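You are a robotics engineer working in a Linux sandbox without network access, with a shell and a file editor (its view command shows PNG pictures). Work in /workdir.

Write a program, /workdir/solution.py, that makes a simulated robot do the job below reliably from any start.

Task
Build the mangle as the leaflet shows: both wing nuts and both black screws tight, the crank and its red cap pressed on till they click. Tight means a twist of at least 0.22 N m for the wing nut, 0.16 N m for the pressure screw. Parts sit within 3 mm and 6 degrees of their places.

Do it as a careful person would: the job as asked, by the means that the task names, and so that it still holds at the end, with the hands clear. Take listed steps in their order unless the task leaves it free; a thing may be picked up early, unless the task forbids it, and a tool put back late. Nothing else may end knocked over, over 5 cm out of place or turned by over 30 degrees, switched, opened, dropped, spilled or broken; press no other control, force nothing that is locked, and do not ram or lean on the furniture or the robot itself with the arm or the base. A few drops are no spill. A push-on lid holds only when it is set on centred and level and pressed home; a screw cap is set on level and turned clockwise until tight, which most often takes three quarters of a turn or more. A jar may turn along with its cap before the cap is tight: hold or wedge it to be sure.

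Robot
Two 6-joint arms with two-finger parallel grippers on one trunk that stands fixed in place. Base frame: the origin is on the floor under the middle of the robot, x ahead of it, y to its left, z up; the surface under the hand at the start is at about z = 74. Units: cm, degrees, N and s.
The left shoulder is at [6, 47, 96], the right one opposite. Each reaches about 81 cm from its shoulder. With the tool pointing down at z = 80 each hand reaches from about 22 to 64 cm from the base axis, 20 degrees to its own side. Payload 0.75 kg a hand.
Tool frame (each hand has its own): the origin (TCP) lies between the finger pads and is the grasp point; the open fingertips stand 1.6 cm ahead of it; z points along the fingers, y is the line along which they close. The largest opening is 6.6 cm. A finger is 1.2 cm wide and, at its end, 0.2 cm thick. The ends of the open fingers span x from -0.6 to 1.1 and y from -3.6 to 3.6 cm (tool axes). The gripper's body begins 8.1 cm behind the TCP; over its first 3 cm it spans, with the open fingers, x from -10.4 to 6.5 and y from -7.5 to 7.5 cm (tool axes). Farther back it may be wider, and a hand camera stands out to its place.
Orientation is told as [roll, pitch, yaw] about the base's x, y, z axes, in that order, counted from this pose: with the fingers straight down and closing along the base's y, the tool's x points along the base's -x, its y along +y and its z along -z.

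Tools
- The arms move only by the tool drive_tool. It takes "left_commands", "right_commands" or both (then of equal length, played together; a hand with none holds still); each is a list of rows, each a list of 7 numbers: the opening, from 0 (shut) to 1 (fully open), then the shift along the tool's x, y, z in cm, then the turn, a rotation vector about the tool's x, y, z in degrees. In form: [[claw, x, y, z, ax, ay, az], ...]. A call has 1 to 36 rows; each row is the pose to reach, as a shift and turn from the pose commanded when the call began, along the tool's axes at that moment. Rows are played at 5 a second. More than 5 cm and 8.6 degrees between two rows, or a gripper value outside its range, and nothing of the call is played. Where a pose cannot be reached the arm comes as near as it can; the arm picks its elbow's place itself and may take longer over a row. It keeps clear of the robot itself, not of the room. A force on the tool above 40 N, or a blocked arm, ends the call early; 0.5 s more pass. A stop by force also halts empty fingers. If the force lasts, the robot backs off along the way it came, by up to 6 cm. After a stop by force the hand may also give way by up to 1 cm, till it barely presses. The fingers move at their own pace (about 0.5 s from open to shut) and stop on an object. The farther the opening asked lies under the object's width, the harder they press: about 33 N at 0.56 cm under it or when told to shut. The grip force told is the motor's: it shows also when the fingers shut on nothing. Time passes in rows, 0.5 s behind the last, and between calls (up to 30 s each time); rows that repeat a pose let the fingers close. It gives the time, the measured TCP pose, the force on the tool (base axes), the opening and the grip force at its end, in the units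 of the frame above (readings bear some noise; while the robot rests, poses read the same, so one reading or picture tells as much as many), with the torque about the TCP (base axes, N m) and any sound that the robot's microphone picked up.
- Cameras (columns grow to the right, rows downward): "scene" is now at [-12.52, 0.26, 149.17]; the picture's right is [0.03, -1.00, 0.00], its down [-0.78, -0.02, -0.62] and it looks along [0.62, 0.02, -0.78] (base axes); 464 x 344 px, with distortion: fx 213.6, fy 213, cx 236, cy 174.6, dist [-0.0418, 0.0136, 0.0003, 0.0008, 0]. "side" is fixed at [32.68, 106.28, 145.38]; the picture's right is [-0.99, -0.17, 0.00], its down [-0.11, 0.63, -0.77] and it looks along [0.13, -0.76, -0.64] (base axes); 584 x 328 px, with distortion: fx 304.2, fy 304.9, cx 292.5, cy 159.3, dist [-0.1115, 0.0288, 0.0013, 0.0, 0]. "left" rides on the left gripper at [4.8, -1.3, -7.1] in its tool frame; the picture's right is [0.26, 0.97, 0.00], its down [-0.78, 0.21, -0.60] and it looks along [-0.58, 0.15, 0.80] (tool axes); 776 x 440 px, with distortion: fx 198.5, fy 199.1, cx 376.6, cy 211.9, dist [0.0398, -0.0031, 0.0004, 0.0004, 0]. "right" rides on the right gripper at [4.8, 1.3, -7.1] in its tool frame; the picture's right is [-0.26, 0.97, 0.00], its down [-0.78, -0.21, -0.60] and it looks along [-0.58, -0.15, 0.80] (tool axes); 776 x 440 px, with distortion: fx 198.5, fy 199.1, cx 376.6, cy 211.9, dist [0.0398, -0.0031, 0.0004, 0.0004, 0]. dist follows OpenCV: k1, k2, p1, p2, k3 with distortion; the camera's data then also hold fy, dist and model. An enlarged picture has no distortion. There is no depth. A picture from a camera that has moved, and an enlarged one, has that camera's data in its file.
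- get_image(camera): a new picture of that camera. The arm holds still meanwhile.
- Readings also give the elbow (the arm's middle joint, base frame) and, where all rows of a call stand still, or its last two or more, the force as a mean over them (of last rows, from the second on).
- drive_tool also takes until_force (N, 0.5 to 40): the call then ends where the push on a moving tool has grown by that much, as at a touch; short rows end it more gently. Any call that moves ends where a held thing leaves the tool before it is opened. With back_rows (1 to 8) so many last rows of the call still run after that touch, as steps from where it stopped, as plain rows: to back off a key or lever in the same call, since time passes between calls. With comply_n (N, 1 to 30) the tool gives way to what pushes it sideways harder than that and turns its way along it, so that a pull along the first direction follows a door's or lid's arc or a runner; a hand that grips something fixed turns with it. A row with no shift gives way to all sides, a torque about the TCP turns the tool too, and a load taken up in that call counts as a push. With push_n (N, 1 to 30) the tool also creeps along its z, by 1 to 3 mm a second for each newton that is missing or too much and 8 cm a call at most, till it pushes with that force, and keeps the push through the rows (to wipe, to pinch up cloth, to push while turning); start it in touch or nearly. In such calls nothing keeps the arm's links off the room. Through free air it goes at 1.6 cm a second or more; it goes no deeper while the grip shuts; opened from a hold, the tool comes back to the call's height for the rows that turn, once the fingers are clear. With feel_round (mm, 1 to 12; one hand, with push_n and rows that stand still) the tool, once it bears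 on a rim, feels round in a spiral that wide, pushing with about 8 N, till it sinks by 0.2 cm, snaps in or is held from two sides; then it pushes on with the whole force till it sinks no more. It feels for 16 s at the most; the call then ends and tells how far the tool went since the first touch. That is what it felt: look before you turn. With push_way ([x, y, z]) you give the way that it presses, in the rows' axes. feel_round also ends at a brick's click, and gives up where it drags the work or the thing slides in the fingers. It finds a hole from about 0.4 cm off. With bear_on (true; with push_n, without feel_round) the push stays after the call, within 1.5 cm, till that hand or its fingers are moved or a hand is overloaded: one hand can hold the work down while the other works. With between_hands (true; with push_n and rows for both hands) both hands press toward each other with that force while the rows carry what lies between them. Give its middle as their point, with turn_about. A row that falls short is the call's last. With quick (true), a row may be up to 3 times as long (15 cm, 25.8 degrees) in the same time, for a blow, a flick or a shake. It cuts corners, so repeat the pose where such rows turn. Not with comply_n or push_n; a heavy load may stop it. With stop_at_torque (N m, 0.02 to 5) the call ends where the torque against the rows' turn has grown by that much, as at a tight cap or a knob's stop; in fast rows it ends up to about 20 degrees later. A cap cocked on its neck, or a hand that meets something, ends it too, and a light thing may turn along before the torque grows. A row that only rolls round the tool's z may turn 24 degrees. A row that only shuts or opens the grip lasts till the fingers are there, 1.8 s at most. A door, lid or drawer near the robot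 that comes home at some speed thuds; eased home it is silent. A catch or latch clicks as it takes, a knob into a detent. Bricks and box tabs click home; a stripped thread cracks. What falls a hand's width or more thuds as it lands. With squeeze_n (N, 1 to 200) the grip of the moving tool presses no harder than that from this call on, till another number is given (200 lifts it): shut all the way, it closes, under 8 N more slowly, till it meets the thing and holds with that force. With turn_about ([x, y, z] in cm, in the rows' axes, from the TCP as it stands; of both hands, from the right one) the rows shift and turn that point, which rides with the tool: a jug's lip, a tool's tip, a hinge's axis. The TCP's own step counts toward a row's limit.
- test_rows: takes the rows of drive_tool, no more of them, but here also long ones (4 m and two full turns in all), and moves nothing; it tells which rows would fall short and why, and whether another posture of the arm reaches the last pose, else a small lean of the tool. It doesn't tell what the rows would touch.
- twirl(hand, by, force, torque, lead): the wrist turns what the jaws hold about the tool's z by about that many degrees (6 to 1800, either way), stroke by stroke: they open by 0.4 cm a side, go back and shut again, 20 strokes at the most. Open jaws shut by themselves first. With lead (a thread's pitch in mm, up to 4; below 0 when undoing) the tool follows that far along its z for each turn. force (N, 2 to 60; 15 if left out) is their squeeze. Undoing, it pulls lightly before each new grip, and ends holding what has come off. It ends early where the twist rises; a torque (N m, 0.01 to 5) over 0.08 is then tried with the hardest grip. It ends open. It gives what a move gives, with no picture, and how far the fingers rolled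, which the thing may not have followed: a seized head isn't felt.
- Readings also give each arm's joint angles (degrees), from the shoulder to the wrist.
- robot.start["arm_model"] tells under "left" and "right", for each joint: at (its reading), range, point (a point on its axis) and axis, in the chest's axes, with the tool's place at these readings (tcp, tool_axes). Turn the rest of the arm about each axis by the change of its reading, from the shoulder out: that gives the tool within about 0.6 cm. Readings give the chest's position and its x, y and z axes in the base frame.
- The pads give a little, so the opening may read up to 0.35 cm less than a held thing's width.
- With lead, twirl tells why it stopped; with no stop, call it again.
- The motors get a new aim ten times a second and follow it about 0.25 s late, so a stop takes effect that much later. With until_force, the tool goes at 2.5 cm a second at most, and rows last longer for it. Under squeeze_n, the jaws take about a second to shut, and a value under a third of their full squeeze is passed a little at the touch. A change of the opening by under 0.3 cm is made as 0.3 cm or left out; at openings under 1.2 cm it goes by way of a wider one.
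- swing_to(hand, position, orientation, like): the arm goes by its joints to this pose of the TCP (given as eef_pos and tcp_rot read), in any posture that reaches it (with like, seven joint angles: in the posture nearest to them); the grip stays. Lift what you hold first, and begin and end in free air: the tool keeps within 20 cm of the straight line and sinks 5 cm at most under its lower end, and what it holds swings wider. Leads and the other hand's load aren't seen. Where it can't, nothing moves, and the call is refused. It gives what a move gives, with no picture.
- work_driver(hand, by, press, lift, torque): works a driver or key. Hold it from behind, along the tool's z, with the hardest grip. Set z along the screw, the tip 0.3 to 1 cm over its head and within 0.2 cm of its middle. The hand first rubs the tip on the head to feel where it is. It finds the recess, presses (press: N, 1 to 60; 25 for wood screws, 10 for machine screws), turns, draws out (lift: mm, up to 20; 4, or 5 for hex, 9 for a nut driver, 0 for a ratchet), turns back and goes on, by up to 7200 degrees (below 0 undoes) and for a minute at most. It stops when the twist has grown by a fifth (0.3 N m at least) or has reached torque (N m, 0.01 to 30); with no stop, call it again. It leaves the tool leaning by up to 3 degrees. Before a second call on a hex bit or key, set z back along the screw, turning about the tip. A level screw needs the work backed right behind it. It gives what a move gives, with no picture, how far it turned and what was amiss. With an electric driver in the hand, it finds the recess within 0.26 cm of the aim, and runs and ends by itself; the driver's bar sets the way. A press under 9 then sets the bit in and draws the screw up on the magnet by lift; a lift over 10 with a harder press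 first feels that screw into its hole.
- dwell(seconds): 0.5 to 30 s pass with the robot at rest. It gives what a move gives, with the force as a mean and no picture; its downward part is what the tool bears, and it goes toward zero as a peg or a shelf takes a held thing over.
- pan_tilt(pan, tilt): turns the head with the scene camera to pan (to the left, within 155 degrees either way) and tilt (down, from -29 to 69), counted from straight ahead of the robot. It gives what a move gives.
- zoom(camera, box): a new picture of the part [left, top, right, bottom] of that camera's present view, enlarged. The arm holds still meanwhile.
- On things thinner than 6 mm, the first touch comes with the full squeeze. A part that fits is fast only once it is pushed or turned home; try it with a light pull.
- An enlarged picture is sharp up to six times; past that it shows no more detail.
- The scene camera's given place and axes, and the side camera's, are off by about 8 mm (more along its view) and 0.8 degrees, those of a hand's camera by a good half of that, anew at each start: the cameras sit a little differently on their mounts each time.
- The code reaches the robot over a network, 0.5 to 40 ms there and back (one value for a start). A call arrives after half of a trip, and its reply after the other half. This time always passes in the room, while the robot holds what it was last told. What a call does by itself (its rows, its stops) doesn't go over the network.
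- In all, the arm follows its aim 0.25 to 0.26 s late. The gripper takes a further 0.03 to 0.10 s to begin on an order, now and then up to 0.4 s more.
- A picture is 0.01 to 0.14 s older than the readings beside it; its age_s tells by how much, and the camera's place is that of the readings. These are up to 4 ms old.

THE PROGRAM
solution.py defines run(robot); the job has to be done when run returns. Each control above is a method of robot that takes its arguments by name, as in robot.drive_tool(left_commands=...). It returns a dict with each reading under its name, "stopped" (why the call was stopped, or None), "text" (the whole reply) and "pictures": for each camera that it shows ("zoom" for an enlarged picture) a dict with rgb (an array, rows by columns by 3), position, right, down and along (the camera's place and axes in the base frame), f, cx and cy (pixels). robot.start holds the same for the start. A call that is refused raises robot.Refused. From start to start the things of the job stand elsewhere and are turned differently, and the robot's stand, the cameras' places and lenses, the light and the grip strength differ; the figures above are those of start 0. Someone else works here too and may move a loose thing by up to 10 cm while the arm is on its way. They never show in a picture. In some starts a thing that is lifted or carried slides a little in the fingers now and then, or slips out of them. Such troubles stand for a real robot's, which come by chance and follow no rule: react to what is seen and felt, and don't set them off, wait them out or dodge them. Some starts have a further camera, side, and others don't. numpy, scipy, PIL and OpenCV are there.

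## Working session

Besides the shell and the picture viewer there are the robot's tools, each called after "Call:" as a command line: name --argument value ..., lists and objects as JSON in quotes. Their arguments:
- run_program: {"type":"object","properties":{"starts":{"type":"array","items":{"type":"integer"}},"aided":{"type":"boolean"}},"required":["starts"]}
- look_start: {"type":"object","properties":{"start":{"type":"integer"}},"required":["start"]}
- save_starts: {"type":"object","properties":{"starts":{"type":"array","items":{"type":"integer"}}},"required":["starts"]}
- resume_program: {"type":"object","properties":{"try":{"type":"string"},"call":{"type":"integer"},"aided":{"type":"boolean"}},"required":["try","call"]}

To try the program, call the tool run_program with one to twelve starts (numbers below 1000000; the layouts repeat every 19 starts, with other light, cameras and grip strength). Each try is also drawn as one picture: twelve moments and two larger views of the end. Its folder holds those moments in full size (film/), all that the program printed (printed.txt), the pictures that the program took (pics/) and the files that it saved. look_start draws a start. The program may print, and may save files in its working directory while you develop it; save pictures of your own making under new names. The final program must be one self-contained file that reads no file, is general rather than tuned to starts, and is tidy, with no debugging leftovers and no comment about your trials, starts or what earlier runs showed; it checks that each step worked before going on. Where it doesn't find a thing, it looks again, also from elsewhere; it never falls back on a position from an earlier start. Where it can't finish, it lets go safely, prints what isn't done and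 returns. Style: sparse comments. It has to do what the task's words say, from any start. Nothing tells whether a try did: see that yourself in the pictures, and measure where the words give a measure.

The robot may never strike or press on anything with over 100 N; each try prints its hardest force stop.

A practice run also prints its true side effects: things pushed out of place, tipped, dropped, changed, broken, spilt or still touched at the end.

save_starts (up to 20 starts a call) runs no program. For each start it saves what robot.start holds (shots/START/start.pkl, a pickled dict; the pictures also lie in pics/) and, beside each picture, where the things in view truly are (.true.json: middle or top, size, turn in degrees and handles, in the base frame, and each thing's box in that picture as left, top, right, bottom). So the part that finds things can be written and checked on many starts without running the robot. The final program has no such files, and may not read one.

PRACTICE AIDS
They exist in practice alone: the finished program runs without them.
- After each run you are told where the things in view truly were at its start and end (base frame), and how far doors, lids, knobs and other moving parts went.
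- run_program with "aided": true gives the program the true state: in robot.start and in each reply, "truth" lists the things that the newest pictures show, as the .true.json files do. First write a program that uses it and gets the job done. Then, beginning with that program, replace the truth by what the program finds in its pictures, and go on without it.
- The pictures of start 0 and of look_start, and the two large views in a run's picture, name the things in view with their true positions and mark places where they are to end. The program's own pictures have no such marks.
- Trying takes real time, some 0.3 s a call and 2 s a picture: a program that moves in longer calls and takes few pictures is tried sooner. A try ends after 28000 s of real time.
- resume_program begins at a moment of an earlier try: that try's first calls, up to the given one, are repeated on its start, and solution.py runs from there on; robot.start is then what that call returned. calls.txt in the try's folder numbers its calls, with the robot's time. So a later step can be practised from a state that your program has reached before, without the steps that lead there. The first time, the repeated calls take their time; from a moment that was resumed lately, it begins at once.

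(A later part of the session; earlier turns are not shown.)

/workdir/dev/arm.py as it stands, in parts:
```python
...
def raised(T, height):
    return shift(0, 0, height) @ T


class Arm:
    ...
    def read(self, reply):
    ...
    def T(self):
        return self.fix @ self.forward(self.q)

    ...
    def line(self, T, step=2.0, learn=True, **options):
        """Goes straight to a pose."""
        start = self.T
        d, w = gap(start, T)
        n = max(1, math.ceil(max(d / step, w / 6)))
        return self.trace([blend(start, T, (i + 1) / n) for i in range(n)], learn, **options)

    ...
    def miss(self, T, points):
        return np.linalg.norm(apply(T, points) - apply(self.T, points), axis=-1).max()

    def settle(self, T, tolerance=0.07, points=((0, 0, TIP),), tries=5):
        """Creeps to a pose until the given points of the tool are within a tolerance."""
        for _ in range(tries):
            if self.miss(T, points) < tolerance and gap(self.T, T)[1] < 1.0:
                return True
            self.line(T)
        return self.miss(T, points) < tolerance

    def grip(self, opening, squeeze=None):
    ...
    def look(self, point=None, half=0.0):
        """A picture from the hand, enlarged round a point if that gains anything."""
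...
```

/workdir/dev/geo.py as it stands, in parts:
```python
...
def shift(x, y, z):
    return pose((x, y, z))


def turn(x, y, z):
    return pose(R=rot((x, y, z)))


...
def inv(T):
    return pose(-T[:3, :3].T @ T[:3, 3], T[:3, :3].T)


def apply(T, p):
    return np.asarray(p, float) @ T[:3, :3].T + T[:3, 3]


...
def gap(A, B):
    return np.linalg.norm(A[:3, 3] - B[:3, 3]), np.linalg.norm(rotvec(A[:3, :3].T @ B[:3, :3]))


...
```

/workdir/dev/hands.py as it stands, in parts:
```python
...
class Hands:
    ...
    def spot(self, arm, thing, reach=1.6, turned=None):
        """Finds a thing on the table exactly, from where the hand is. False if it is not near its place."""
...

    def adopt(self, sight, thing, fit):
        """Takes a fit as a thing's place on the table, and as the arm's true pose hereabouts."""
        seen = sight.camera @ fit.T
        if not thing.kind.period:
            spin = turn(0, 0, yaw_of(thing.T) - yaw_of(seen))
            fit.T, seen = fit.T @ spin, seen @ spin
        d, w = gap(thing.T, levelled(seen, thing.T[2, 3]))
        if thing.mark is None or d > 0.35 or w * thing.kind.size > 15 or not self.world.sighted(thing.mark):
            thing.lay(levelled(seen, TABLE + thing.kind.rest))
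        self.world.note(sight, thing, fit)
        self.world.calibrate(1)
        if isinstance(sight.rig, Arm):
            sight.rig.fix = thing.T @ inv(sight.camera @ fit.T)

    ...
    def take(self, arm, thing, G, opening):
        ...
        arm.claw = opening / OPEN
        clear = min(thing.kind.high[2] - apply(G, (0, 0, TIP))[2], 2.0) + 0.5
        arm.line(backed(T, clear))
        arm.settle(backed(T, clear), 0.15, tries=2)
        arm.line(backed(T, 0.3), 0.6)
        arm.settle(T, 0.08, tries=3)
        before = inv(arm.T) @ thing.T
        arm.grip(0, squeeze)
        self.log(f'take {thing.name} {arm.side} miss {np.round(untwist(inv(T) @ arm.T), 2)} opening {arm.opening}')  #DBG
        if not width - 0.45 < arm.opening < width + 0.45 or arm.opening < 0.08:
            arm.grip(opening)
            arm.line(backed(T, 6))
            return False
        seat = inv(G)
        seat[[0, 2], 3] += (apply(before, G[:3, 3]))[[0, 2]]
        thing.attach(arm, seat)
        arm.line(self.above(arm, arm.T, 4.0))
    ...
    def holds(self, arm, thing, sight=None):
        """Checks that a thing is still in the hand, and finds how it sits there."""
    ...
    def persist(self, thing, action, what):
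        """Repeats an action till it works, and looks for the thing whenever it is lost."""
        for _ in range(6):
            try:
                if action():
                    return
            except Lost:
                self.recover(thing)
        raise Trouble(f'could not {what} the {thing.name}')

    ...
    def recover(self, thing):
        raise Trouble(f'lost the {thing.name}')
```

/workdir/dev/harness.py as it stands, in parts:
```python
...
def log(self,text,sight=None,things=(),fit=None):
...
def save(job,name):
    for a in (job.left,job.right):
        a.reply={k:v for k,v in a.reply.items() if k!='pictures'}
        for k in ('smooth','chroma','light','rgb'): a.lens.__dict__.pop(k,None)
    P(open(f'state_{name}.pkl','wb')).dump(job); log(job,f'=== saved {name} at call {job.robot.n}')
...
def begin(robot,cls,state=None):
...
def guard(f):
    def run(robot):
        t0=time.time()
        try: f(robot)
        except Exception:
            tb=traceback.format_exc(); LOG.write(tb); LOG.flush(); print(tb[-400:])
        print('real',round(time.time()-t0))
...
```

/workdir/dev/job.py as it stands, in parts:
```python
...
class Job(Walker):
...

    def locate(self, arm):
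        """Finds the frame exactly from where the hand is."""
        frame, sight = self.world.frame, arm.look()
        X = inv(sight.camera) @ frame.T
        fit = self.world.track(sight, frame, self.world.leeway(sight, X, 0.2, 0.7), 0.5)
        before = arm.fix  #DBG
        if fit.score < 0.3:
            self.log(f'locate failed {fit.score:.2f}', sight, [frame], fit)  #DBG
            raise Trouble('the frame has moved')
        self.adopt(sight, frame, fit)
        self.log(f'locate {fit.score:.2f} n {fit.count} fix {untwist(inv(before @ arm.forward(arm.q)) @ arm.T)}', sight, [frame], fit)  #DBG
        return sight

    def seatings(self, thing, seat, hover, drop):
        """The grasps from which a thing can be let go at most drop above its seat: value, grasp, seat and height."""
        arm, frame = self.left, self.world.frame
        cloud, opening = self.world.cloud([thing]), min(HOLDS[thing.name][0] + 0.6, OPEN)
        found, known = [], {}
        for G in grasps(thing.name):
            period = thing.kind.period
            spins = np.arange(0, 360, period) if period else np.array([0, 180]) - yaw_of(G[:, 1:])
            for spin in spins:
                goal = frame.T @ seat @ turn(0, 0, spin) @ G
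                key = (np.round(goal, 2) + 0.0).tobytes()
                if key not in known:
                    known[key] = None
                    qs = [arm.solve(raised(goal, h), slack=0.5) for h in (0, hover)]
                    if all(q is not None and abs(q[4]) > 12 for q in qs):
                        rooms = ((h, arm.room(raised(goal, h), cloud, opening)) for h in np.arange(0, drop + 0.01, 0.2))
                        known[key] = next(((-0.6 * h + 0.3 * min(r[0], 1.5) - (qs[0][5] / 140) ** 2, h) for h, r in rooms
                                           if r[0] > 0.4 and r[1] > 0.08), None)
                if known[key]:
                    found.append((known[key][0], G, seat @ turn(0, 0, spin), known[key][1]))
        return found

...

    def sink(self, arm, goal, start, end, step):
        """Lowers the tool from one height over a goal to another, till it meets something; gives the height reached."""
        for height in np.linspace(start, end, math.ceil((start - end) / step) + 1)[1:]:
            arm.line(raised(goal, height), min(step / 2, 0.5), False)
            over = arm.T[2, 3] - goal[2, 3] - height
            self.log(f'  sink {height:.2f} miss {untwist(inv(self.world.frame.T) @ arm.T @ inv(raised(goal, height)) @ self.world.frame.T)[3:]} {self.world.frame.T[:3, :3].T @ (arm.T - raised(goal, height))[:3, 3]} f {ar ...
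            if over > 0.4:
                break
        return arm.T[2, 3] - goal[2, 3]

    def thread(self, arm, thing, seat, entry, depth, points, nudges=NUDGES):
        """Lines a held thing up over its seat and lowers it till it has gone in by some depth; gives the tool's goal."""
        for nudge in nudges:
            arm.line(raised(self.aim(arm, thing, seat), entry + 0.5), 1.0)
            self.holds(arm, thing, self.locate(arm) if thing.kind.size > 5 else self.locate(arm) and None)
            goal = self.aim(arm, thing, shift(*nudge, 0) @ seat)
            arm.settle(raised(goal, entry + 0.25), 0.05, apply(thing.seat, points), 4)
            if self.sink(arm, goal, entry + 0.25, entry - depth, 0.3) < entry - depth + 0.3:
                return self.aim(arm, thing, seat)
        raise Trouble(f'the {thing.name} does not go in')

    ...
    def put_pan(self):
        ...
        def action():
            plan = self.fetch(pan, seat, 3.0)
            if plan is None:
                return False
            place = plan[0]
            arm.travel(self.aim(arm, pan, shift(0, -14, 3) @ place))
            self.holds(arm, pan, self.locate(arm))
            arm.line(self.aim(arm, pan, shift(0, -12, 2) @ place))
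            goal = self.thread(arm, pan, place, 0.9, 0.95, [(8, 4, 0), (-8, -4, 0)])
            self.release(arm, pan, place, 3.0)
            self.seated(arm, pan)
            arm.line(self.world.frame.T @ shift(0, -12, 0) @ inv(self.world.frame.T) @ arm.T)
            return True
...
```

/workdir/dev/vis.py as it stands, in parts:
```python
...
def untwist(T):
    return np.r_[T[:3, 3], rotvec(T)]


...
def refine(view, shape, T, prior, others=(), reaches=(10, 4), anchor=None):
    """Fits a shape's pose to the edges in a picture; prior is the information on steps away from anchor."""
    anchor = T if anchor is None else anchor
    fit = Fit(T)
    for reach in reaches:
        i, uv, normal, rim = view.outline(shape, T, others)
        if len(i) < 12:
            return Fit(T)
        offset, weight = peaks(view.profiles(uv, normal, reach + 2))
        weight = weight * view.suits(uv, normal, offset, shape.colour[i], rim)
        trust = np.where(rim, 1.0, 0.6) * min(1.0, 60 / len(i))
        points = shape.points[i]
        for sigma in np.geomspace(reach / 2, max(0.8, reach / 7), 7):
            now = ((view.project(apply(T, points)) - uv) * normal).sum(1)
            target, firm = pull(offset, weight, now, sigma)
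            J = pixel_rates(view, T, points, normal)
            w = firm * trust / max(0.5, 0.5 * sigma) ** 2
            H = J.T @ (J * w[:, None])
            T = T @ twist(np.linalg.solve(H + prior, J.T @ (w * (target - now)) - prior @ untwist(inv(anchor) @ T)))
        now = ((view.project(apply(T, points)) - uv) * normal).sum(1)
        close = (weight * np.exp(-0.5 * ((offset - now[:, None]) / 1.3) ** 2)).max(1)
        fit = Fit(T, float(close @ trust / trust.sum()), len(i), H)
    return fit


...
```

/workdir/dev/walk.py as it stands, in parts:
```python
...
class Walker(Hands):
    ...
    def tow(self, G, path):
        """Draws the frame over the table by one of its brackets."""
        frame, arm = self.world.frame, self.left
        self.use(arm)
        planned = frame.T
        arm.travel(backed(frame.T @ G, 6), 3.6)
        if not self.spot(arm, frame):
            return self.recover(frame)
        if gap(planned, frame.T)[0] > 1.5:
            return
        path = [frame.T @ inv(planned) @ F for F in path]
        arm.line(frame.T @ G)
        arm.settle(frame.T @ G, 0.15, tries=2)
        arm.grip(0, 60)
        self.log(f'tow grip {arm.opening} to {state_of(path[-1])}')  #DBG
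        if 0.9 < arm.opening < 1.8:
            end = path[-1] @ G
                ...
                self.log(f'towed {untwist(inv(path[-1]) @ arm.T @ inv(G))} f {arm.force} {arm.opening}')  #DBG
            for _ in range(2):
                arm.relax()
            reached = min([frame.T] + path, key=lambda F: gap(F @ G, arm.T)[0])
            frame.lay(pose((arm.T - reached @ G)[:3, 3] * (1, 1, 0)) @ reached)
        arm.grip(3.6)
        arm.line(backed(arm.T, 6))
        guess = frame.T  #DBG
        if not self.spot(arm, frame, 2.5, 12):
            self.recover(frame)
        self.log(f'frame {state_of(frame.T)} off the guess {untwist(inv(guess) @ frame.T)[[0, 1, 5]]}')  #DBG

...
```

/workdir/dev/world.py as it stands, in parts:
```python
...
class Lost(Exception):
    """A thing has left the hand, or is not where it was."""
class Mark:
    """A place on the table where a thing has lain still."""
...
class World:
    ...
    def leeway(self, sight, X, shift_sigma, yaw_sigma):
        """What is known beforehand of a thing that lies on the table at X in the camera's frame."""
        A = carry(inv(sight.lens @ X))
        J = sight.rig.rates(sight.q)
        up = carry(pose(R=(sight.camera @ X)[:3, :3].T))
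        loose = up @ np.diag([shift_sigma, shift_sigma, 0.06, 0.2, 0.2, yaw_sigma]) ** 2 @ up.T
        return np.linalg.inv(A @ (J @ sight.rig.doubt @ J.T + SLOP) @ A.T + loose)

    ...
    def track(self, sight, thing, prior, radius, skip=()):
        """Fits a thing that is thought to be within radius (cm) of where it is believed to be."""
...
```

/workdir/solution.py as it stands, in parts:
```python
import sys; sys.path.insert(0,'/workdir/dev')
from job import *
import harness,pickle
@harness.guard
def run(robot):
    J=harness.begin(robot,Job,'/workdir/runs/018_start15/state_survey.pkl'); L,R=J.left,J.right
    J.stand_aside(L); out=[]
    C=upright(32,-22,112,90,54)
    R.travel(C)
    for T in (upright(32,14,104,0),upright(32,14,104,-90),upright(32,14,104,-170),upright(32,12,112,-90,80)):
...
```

View /workdir/pics/a.png

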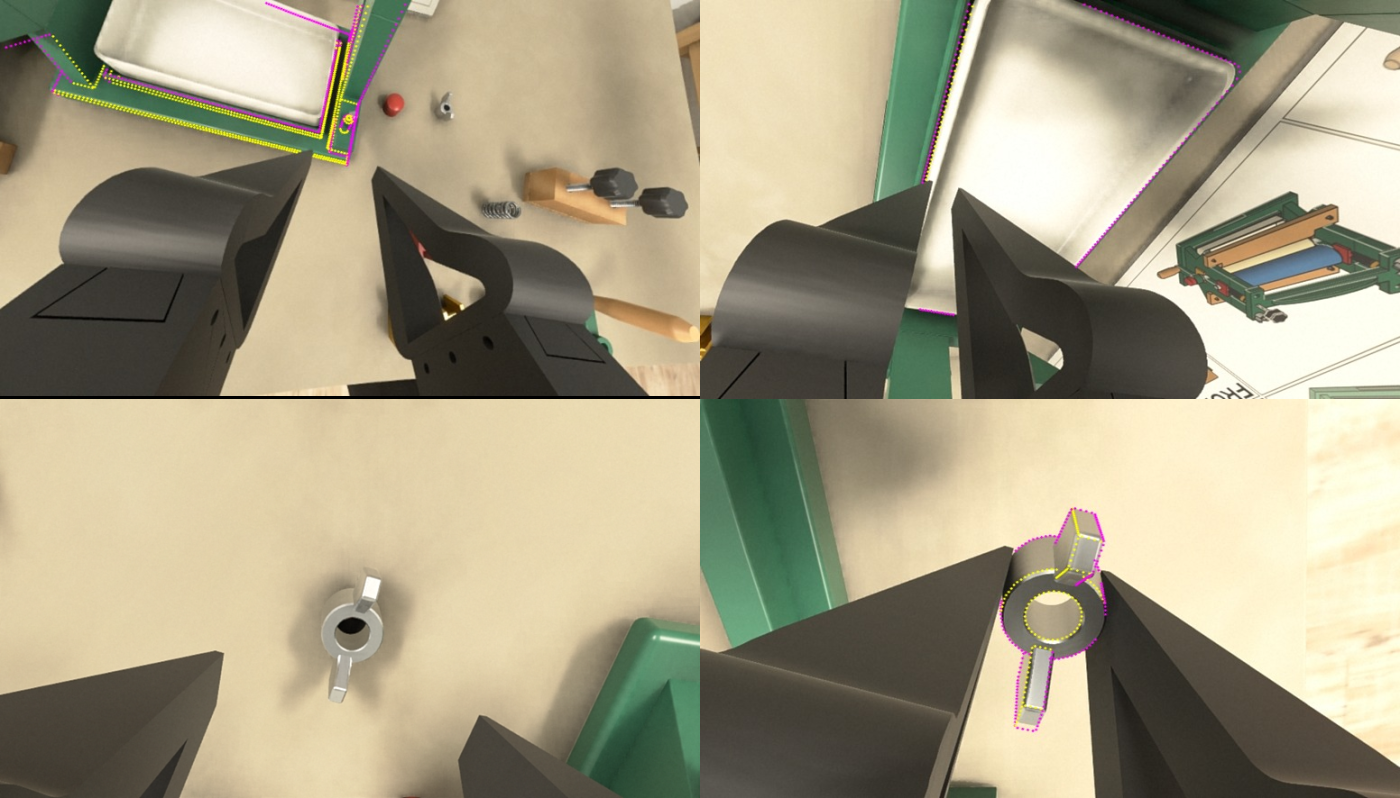

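```bash
cd /workdir/dev; python - <<'E'
s=open('vis.py').read()
s=s.replace("""        points = shape.points[i]
        for sigma in np.geomspace(reach / 2, max(0.8, reach / 7), 7):""","""        points = shape.points[i]
        rough = 0.025 * view.f[0] / apply(T, points)[:, 2]
        for sigma in np.geomspace(reach / 2, max(0.8, reach / 7), 7):""")
s=s.replace("w = firm * trust / max(0.5, 0.5 * sigma) ** 2","w = firm * trust / (max(0.5, 0.5 * sigma) ** 2 + rough ** 2)")
open('vis.py','w').write(s)

s=open('job.py').read()
a=s.index("    def locate("); b=s.index("    def seatings(")
s=s[:a]+s[b:]
s=s.replace("self.holds(arm, thing, self.locate(arm) if thing.kind.size > 5 else self.locate(arm) and None)","self.sight_in(arm, thing)")
s=s.replace("""            self.locate(arm)
            self.holds(arm, thing)
""","""            self.sight_in(arm, thing)
""")
s=s.replace("self.holds(arm, pan, self.locate(arm))","self.sight_in(arm, pan)")
s=s.replace("""    def sink(""","""    def sight_in(self, arm, thing):
        \"\"\"Finds the frame and the held thing in the hand's pictures.\"\"\"
        sight = self.locate(arm)
        self.holds(arm, thing, sight if thing.kind.size > 5 else None)

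    def sink(""")
s=s.replace("""            self.log(f'  sink {height:.2f} miss {untwist(inv(self.world.frame.T) @ arm.T @ inv(raised(goal, height)) @ self.world.frame.T)[3:]} {self.world.frame.T[:3, :3].T @ (arm.T - raised(goal, height))[:3, 3]} f {arm.force}')  #DBG""",
"""            self.log(f'  sink {height:.2f} miss {self.world.frame.T[:3, :3].T @ (arm.T - raised(goal, height))[:3, 3]} {gap(arm.T, goal)[1]:.1f} fz {arm.force[2]}')  #DBG""")
open('job.py','w').write(s)

s=open('hands.py').read()
s=s.replace("""    def adopt(""","""    def locate(self, arm, guesses=()):
        \"\"\"Finds the frame exactly from where the hand is, at its known place or near one of some guesses.\"\"\"
        world, frame, sight = self.world, self.world.frame, arm.look()
        tries = []
        for mark in [frame.mark] + [Mark(F) for F in guesses]:
            frame.mark = mark
            X = inv(sight.camera) @ frame.T
            prior = world.leeway(sight, X, 0.5, 2.0) if guesses else 2 * world.leeway(sight, X, 0.12, 0.4)
            tries.append((world.track(sight, frame, prior, 0.8 if guesses else 0.4), mark))
        fit, frame.mark = max(tries, key=lambda t: t[0].score)
        before = arm.T  #DBG
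        if fit.score < 0.3:
            self.log(f'locate failed {fit.score:.2f}', sight, [frame], fit)  #DBG
            raise Lost(frame)
        self.adopt(sight, frame, fit)
        self.log(f'locate {fit.score:.2f} n {fit.count} fix {untwist(inv(before) @ arm.T)}', sight, [frame], fit)  #DBG
        return sight

    def adopt(""")
s=s.replace("""            except Lost:
                self.recover(thing)""","""            except Lost as lost:
                self.recover(lost.args[0] if lost.args else thing)""")
open('hands.py','w').write(s)

s=open('walk.py').read()
s=s.replace("""        if not self.spot(arm, frame):
            return self.recover(frame)
""","""        self.locate(arm)
""")
s=s.replace("""        if not self.spot(arm, frame, 2.5, 12):
            self.recover(frame)
""","""        horn = shift(*G[:3, 3])
        self.locate(arm, [frame.T @ horn @ turn(0, 0, a) @ inv(horn) for a in (-12, -8, -4, 4, 8, 12)])
""")
open('walk.py','w').write(s)
s=open('arm.py').read()
s=s.replace("""        for _ in range(tries):
            if self.miss(T, points) < tolerance and gap(self.T, T)[1] < 1.0:
                return True
            self.line(T)
        return self.miss(T, points) < tolerance
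""","""        self.misses = []  #DBG
        for _ in range(tries):
            self.misses.append(round(float(self.miss(T, points)), 2))  #DBG
            if self.miss(T, points) < tolerance and gap(self.T, T)[1] < 1.0:
                return True
            self.line(T)
        self.misses.append(round(float(self.miss(T, points)), 2))  #DBG
        return self.miss(T, points) < tolerance
""")
open('arm.py','w').write(s)
s=open('hands.py').read()
s=s.replace("opening {arm.opening}')  #DBG","opening {arm.opening} settle {arm.misses}')  #DBG")
open('hands.py','w').write(s)
s=open('job.py').read()
s=s.replace("""            if self.sink(arm, goal, entry + 0.25""","""            self.log(f'  settle {arm.misses}')  #DBG
            if self.sink(arm, goal, entry + 0.25""")
open('job.py','w').write(s)
E
cat > drive.py <<'E'
# usage: drive.py [RUN STATE] -> writes a development solution.py; prints the call to resume at
import sys,re,glob
STEPS='survey prepare put_pan walk_frame put_brass put_rollers put_red put_springs put_buttons put_bar put_nuts put_screws put_boards put_crank put_cap'.split()
state=None; steps=STEPS
a=sys.argv[1:]
until=[x[1:] for x in a if x[0]==':']; a=[x for x in a if x[0]!=':']
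if a:
    d=glob.glob(f'/workdir/runs/{a[0]}*')[0]; state=f'{d}/state_{a[1]}.pkl'; steps=STEPS[STEPS.index(a[1])+1:]
    print(d.split('/')[-1],re.search(f'saved {a[1]} at call (\\d+)',open(d+'/log.txt').read())[1])
if until: steps=steps[:steps.index(until[0])+1]
open('/workdir/solution.py','w').write(f'''import sys; sys.path.insert(0,'/workdir/dev')
from job import *
import harness
@harness.guard
def run(robot):
    J=harness.begin(robot,Job,{state!r})
    for step in {steps!r}:
        if hasattr(J,step): getattr(J,step)(); J.save(step)
''')
E
sed -i 's/print(tb\[-400:\])/print(tb[-120:])/' harness.py; python drive.py
```

```text
(no output)
```

Call:
run_program --starts '[0,15]'

```text
start 0: the program ran to its end; ended at 128 s after 77 calls; force stops 0; side effects: mg pan is still touched; picture: runs/020_start0/film.png
truly, at the start (base frame, cm): mangle frame middle [55.0, 18.3, 83.8], turned -76.0 degrees; drip pan middle [63.8, -14.0, 75.0], turned -63.0 degrees; drive roller middle [44.7, 38.4, 76.8], turned -92.0 degrees; pressure roller middle [43.5, 46.1, 76.8], turned -92.0 degrees; top bar middle [35.6, 16.8, 75.3], turned -96.0 degrees; brass bearing middle [32.2, 0.1, 75.1], turned -85.0 degrees; sliding bearing middle [40.4, 1.4, 75.7], turned -98.0 degrees; coil spring middle [39.9, -11.9, 75.4], turned -96.0 degrees; spring button middle [34.6, -12.5, 74.7], turned -92.0 degrees; feed board middle [62.6, 56.1, 74.5], turned 6.0 degrees; brass bearing middle [31.9, -5.5, 75.1], turned -104.0 degrees; sliding bearing middle [38.6, -5.5, 75.7], turned -114.0 degrees; coil spring middle [36.9, -17.0, 75.4], turned -90.0 degrees; spring button middle [44.0, -24.0, 74.7], turned -64.0 degrees; feed board middle [48.4, 67.7, 74.5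], turned -2.0 degrees; wing nut middle [46.4, -0.5, 75.0], turned -2.0 degrees
truly, at the end (base frame, cm): mangle frame middle [55.0, 18.3, 83.8], turned -76.0 degrees; drip pan middle [55.4, 19.0, 77.5], turned -75.0 degrees; drive roller middle [44.7, 38.4, 76.8], turned -92.0 degrees; pressure roller middle [43.5, 46.1, 76.8], turned -92.0 degrees; top bar middle [45.8, 79.4, 75.3], turned 0.0 degrees; brass bearing middle [32.2, 0.1, 75.1], turned -85.0 degrees; sliding bearing middle [40.4, 1.4, 75.7], turned -98.0 degrees; coil spring middle [39.9, -11.9, 75.4], turned -96.0 degrees; spring button middle [34.6, -12.5, 74.7], turned -92.0 degrees; feed board middle [62.6, 56.1, 74.5], turned 6.0 degrees; brass bearing middle [31.9, -5.5, 75.1], turned -104.0 degrees; sliding bearing middle [38.6, -5.5, 75.7], turned -114.0 degrees; coil spring middle [36.9, -17.0, 75.4], turned -90.0 degrees; spring button middle [44.0, -24.0, 74.7], turned -64.0 degrees; feed board middle [48.4, 67.7, 74.5], turned -2.0 degrees; wing nut middle [46.4, -0.5, 75.0], turned -2.0 degrees
"/workdir/dev/hands.py", line 384, in recover
    raise Trouble(f'lost the {thing.name}')
world.Trouble: lost the frame

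real 91

start 15: the program ran to its end; ended at 76 s after 40 calls; force stops 0; side effects: none; picture: runs/020_start15/film.png
truly, at the start (base frame, cm): mangle frame middle [56.1, 30.5, 83.8], turned -97.0 degrees; drip pan middle [57.3, -7.7, 75.0], turned -82.0 degrees; drive roller middle [52.2, 48.6, 76.8], turned -91.0 degrees; pressure roller middle [50.9, 56.3, 76.8], turned -91.0 degrees; top bar middle [34.8, 31.5, 75.3], turned -100.0 degrees; brass bearing middle [31.7, 12.6, 75.1], turned -89.0 degrees; sliding bearing middle [39.8, 15.3, 75.7], turned -93.0 degrees; coil spring middle [38.8, 0.4, 75.4], turned -88.0 degrees; spring button middle [32.9, 2.2, 74.7], turned -116.0 degrees; feed board middle [60.2, 66.1, 74.5], turned 7.0 degrees; brass bearing middle [31.6, 7.4, 75.1], turned -69.0 degrees; sliding bearing middle [39.4, 10.5, 75.7], turned -86.0 degrees; coil spring middle [43.6, 0.7, 75.4], turned -67.0 degrees; spring button middle [34.4, -2.6, 74.7], turned -116.0 degrees; feed board middle [58.6, 79.5, 74.5], turned 2.0 degrees; wing nut middle [55.6, 7.3, 75.0], turned 5.0 degrees
truly, at the end (base frame, cm): mangle frame middle [56.1, 30.5, 83.8], turned -97.0 degrees; drip pan middle [57.3, -7.7, 75.0], turned -82.0 degrees; drive roller middle [52.2, 48.6, 76.8], turned -91.0 degrees; pressure roller middle [50.9, 56.3, 76.8], turned -91.0 degrees; top bar middle [35.7, 30.7, 75.3], turned -101.0 degrees; brass bearing middle [31.7, 12.6, 75.1], turned -89.0 degrees; sliding bearing middle [39.8, 15.3, 75.7], turned -93.0 degrees; coil spring middle [38.8, 0.4, 75.4], turned -88.0 degrees; spring button middle [32.9, 2.2, 74.7], turned -116.0 degrees; feed board middle [60.2, 66.1, 74.5], turned 7.0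 degrees; brass bearing middle [31.6, 7.4, 75.1], turned -69.0 degrees; sliding bearing middle [39.4, 10.5, 75.7], turned -86.0 degrees; coil spring middle [43.6, 0.7, 75.4], turned -67.0 degrees; spring button middle [34.4, -2.6, 74.7], turned -116.0 degrees; feed board middle [58.6, 79.5, 74.5], turned 2.0 degrees; wing nut middle [55.6, 7.3, 75.0], turned 5.0 degrees
workdir/dev/hands.py", line 384, in recover
    raise Trouble(f'lost the {thing.name}')
world.Trouble: lost the top bar

real 55
```

```bash
cd /workdir; ls; ls runs | tail -8; wc -l dev/*.py
```

```text
dev
pics
runs
shots
solution.py
start0
016_start7
017_start15
017_start7
018_start0
018_start15
019_start15
020_start0
020_start15
   299 dev/arm.py
    19 dev/drive.py
    87 dev/ex.py
   160 dev/geo.py
   384 dev/hands.py
    61 dev/harness.py
   166 dev/job.py
    18 dev/manual.py
    17 dev/mosaic.py
    73 dev/pfit.py
    12 dev/plot.py
   163 dev/shapes.py
    18 dev/sheet.py
     5 dev/show.py
    22 dev/t1.py
    34 dev/t10.py
    32 dev/t11.py
    55 dev/t12.py
    30 dev/t13.py
    18 dev/t14.py
    47 dev/t15.py
    15 dev/t16.py
    30 dev/t17.py
    15 dev/t18.py
    13 dev/t19.py
    16 dev/t2.py
    11 dev/t20.py
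    18 dev/t21.py
    58 dev/t3.py
     9 dev/t4.py
    13 dev/t5.py
    24 dev/t6.py
    38 dev/t7.py
    10 dev/t8.py
    11 dev/t9.py
    21 dev/truth.py
   433 dev/vis.py
   208 dev/walk.py
   306 dev/world.py
  2969 total
```

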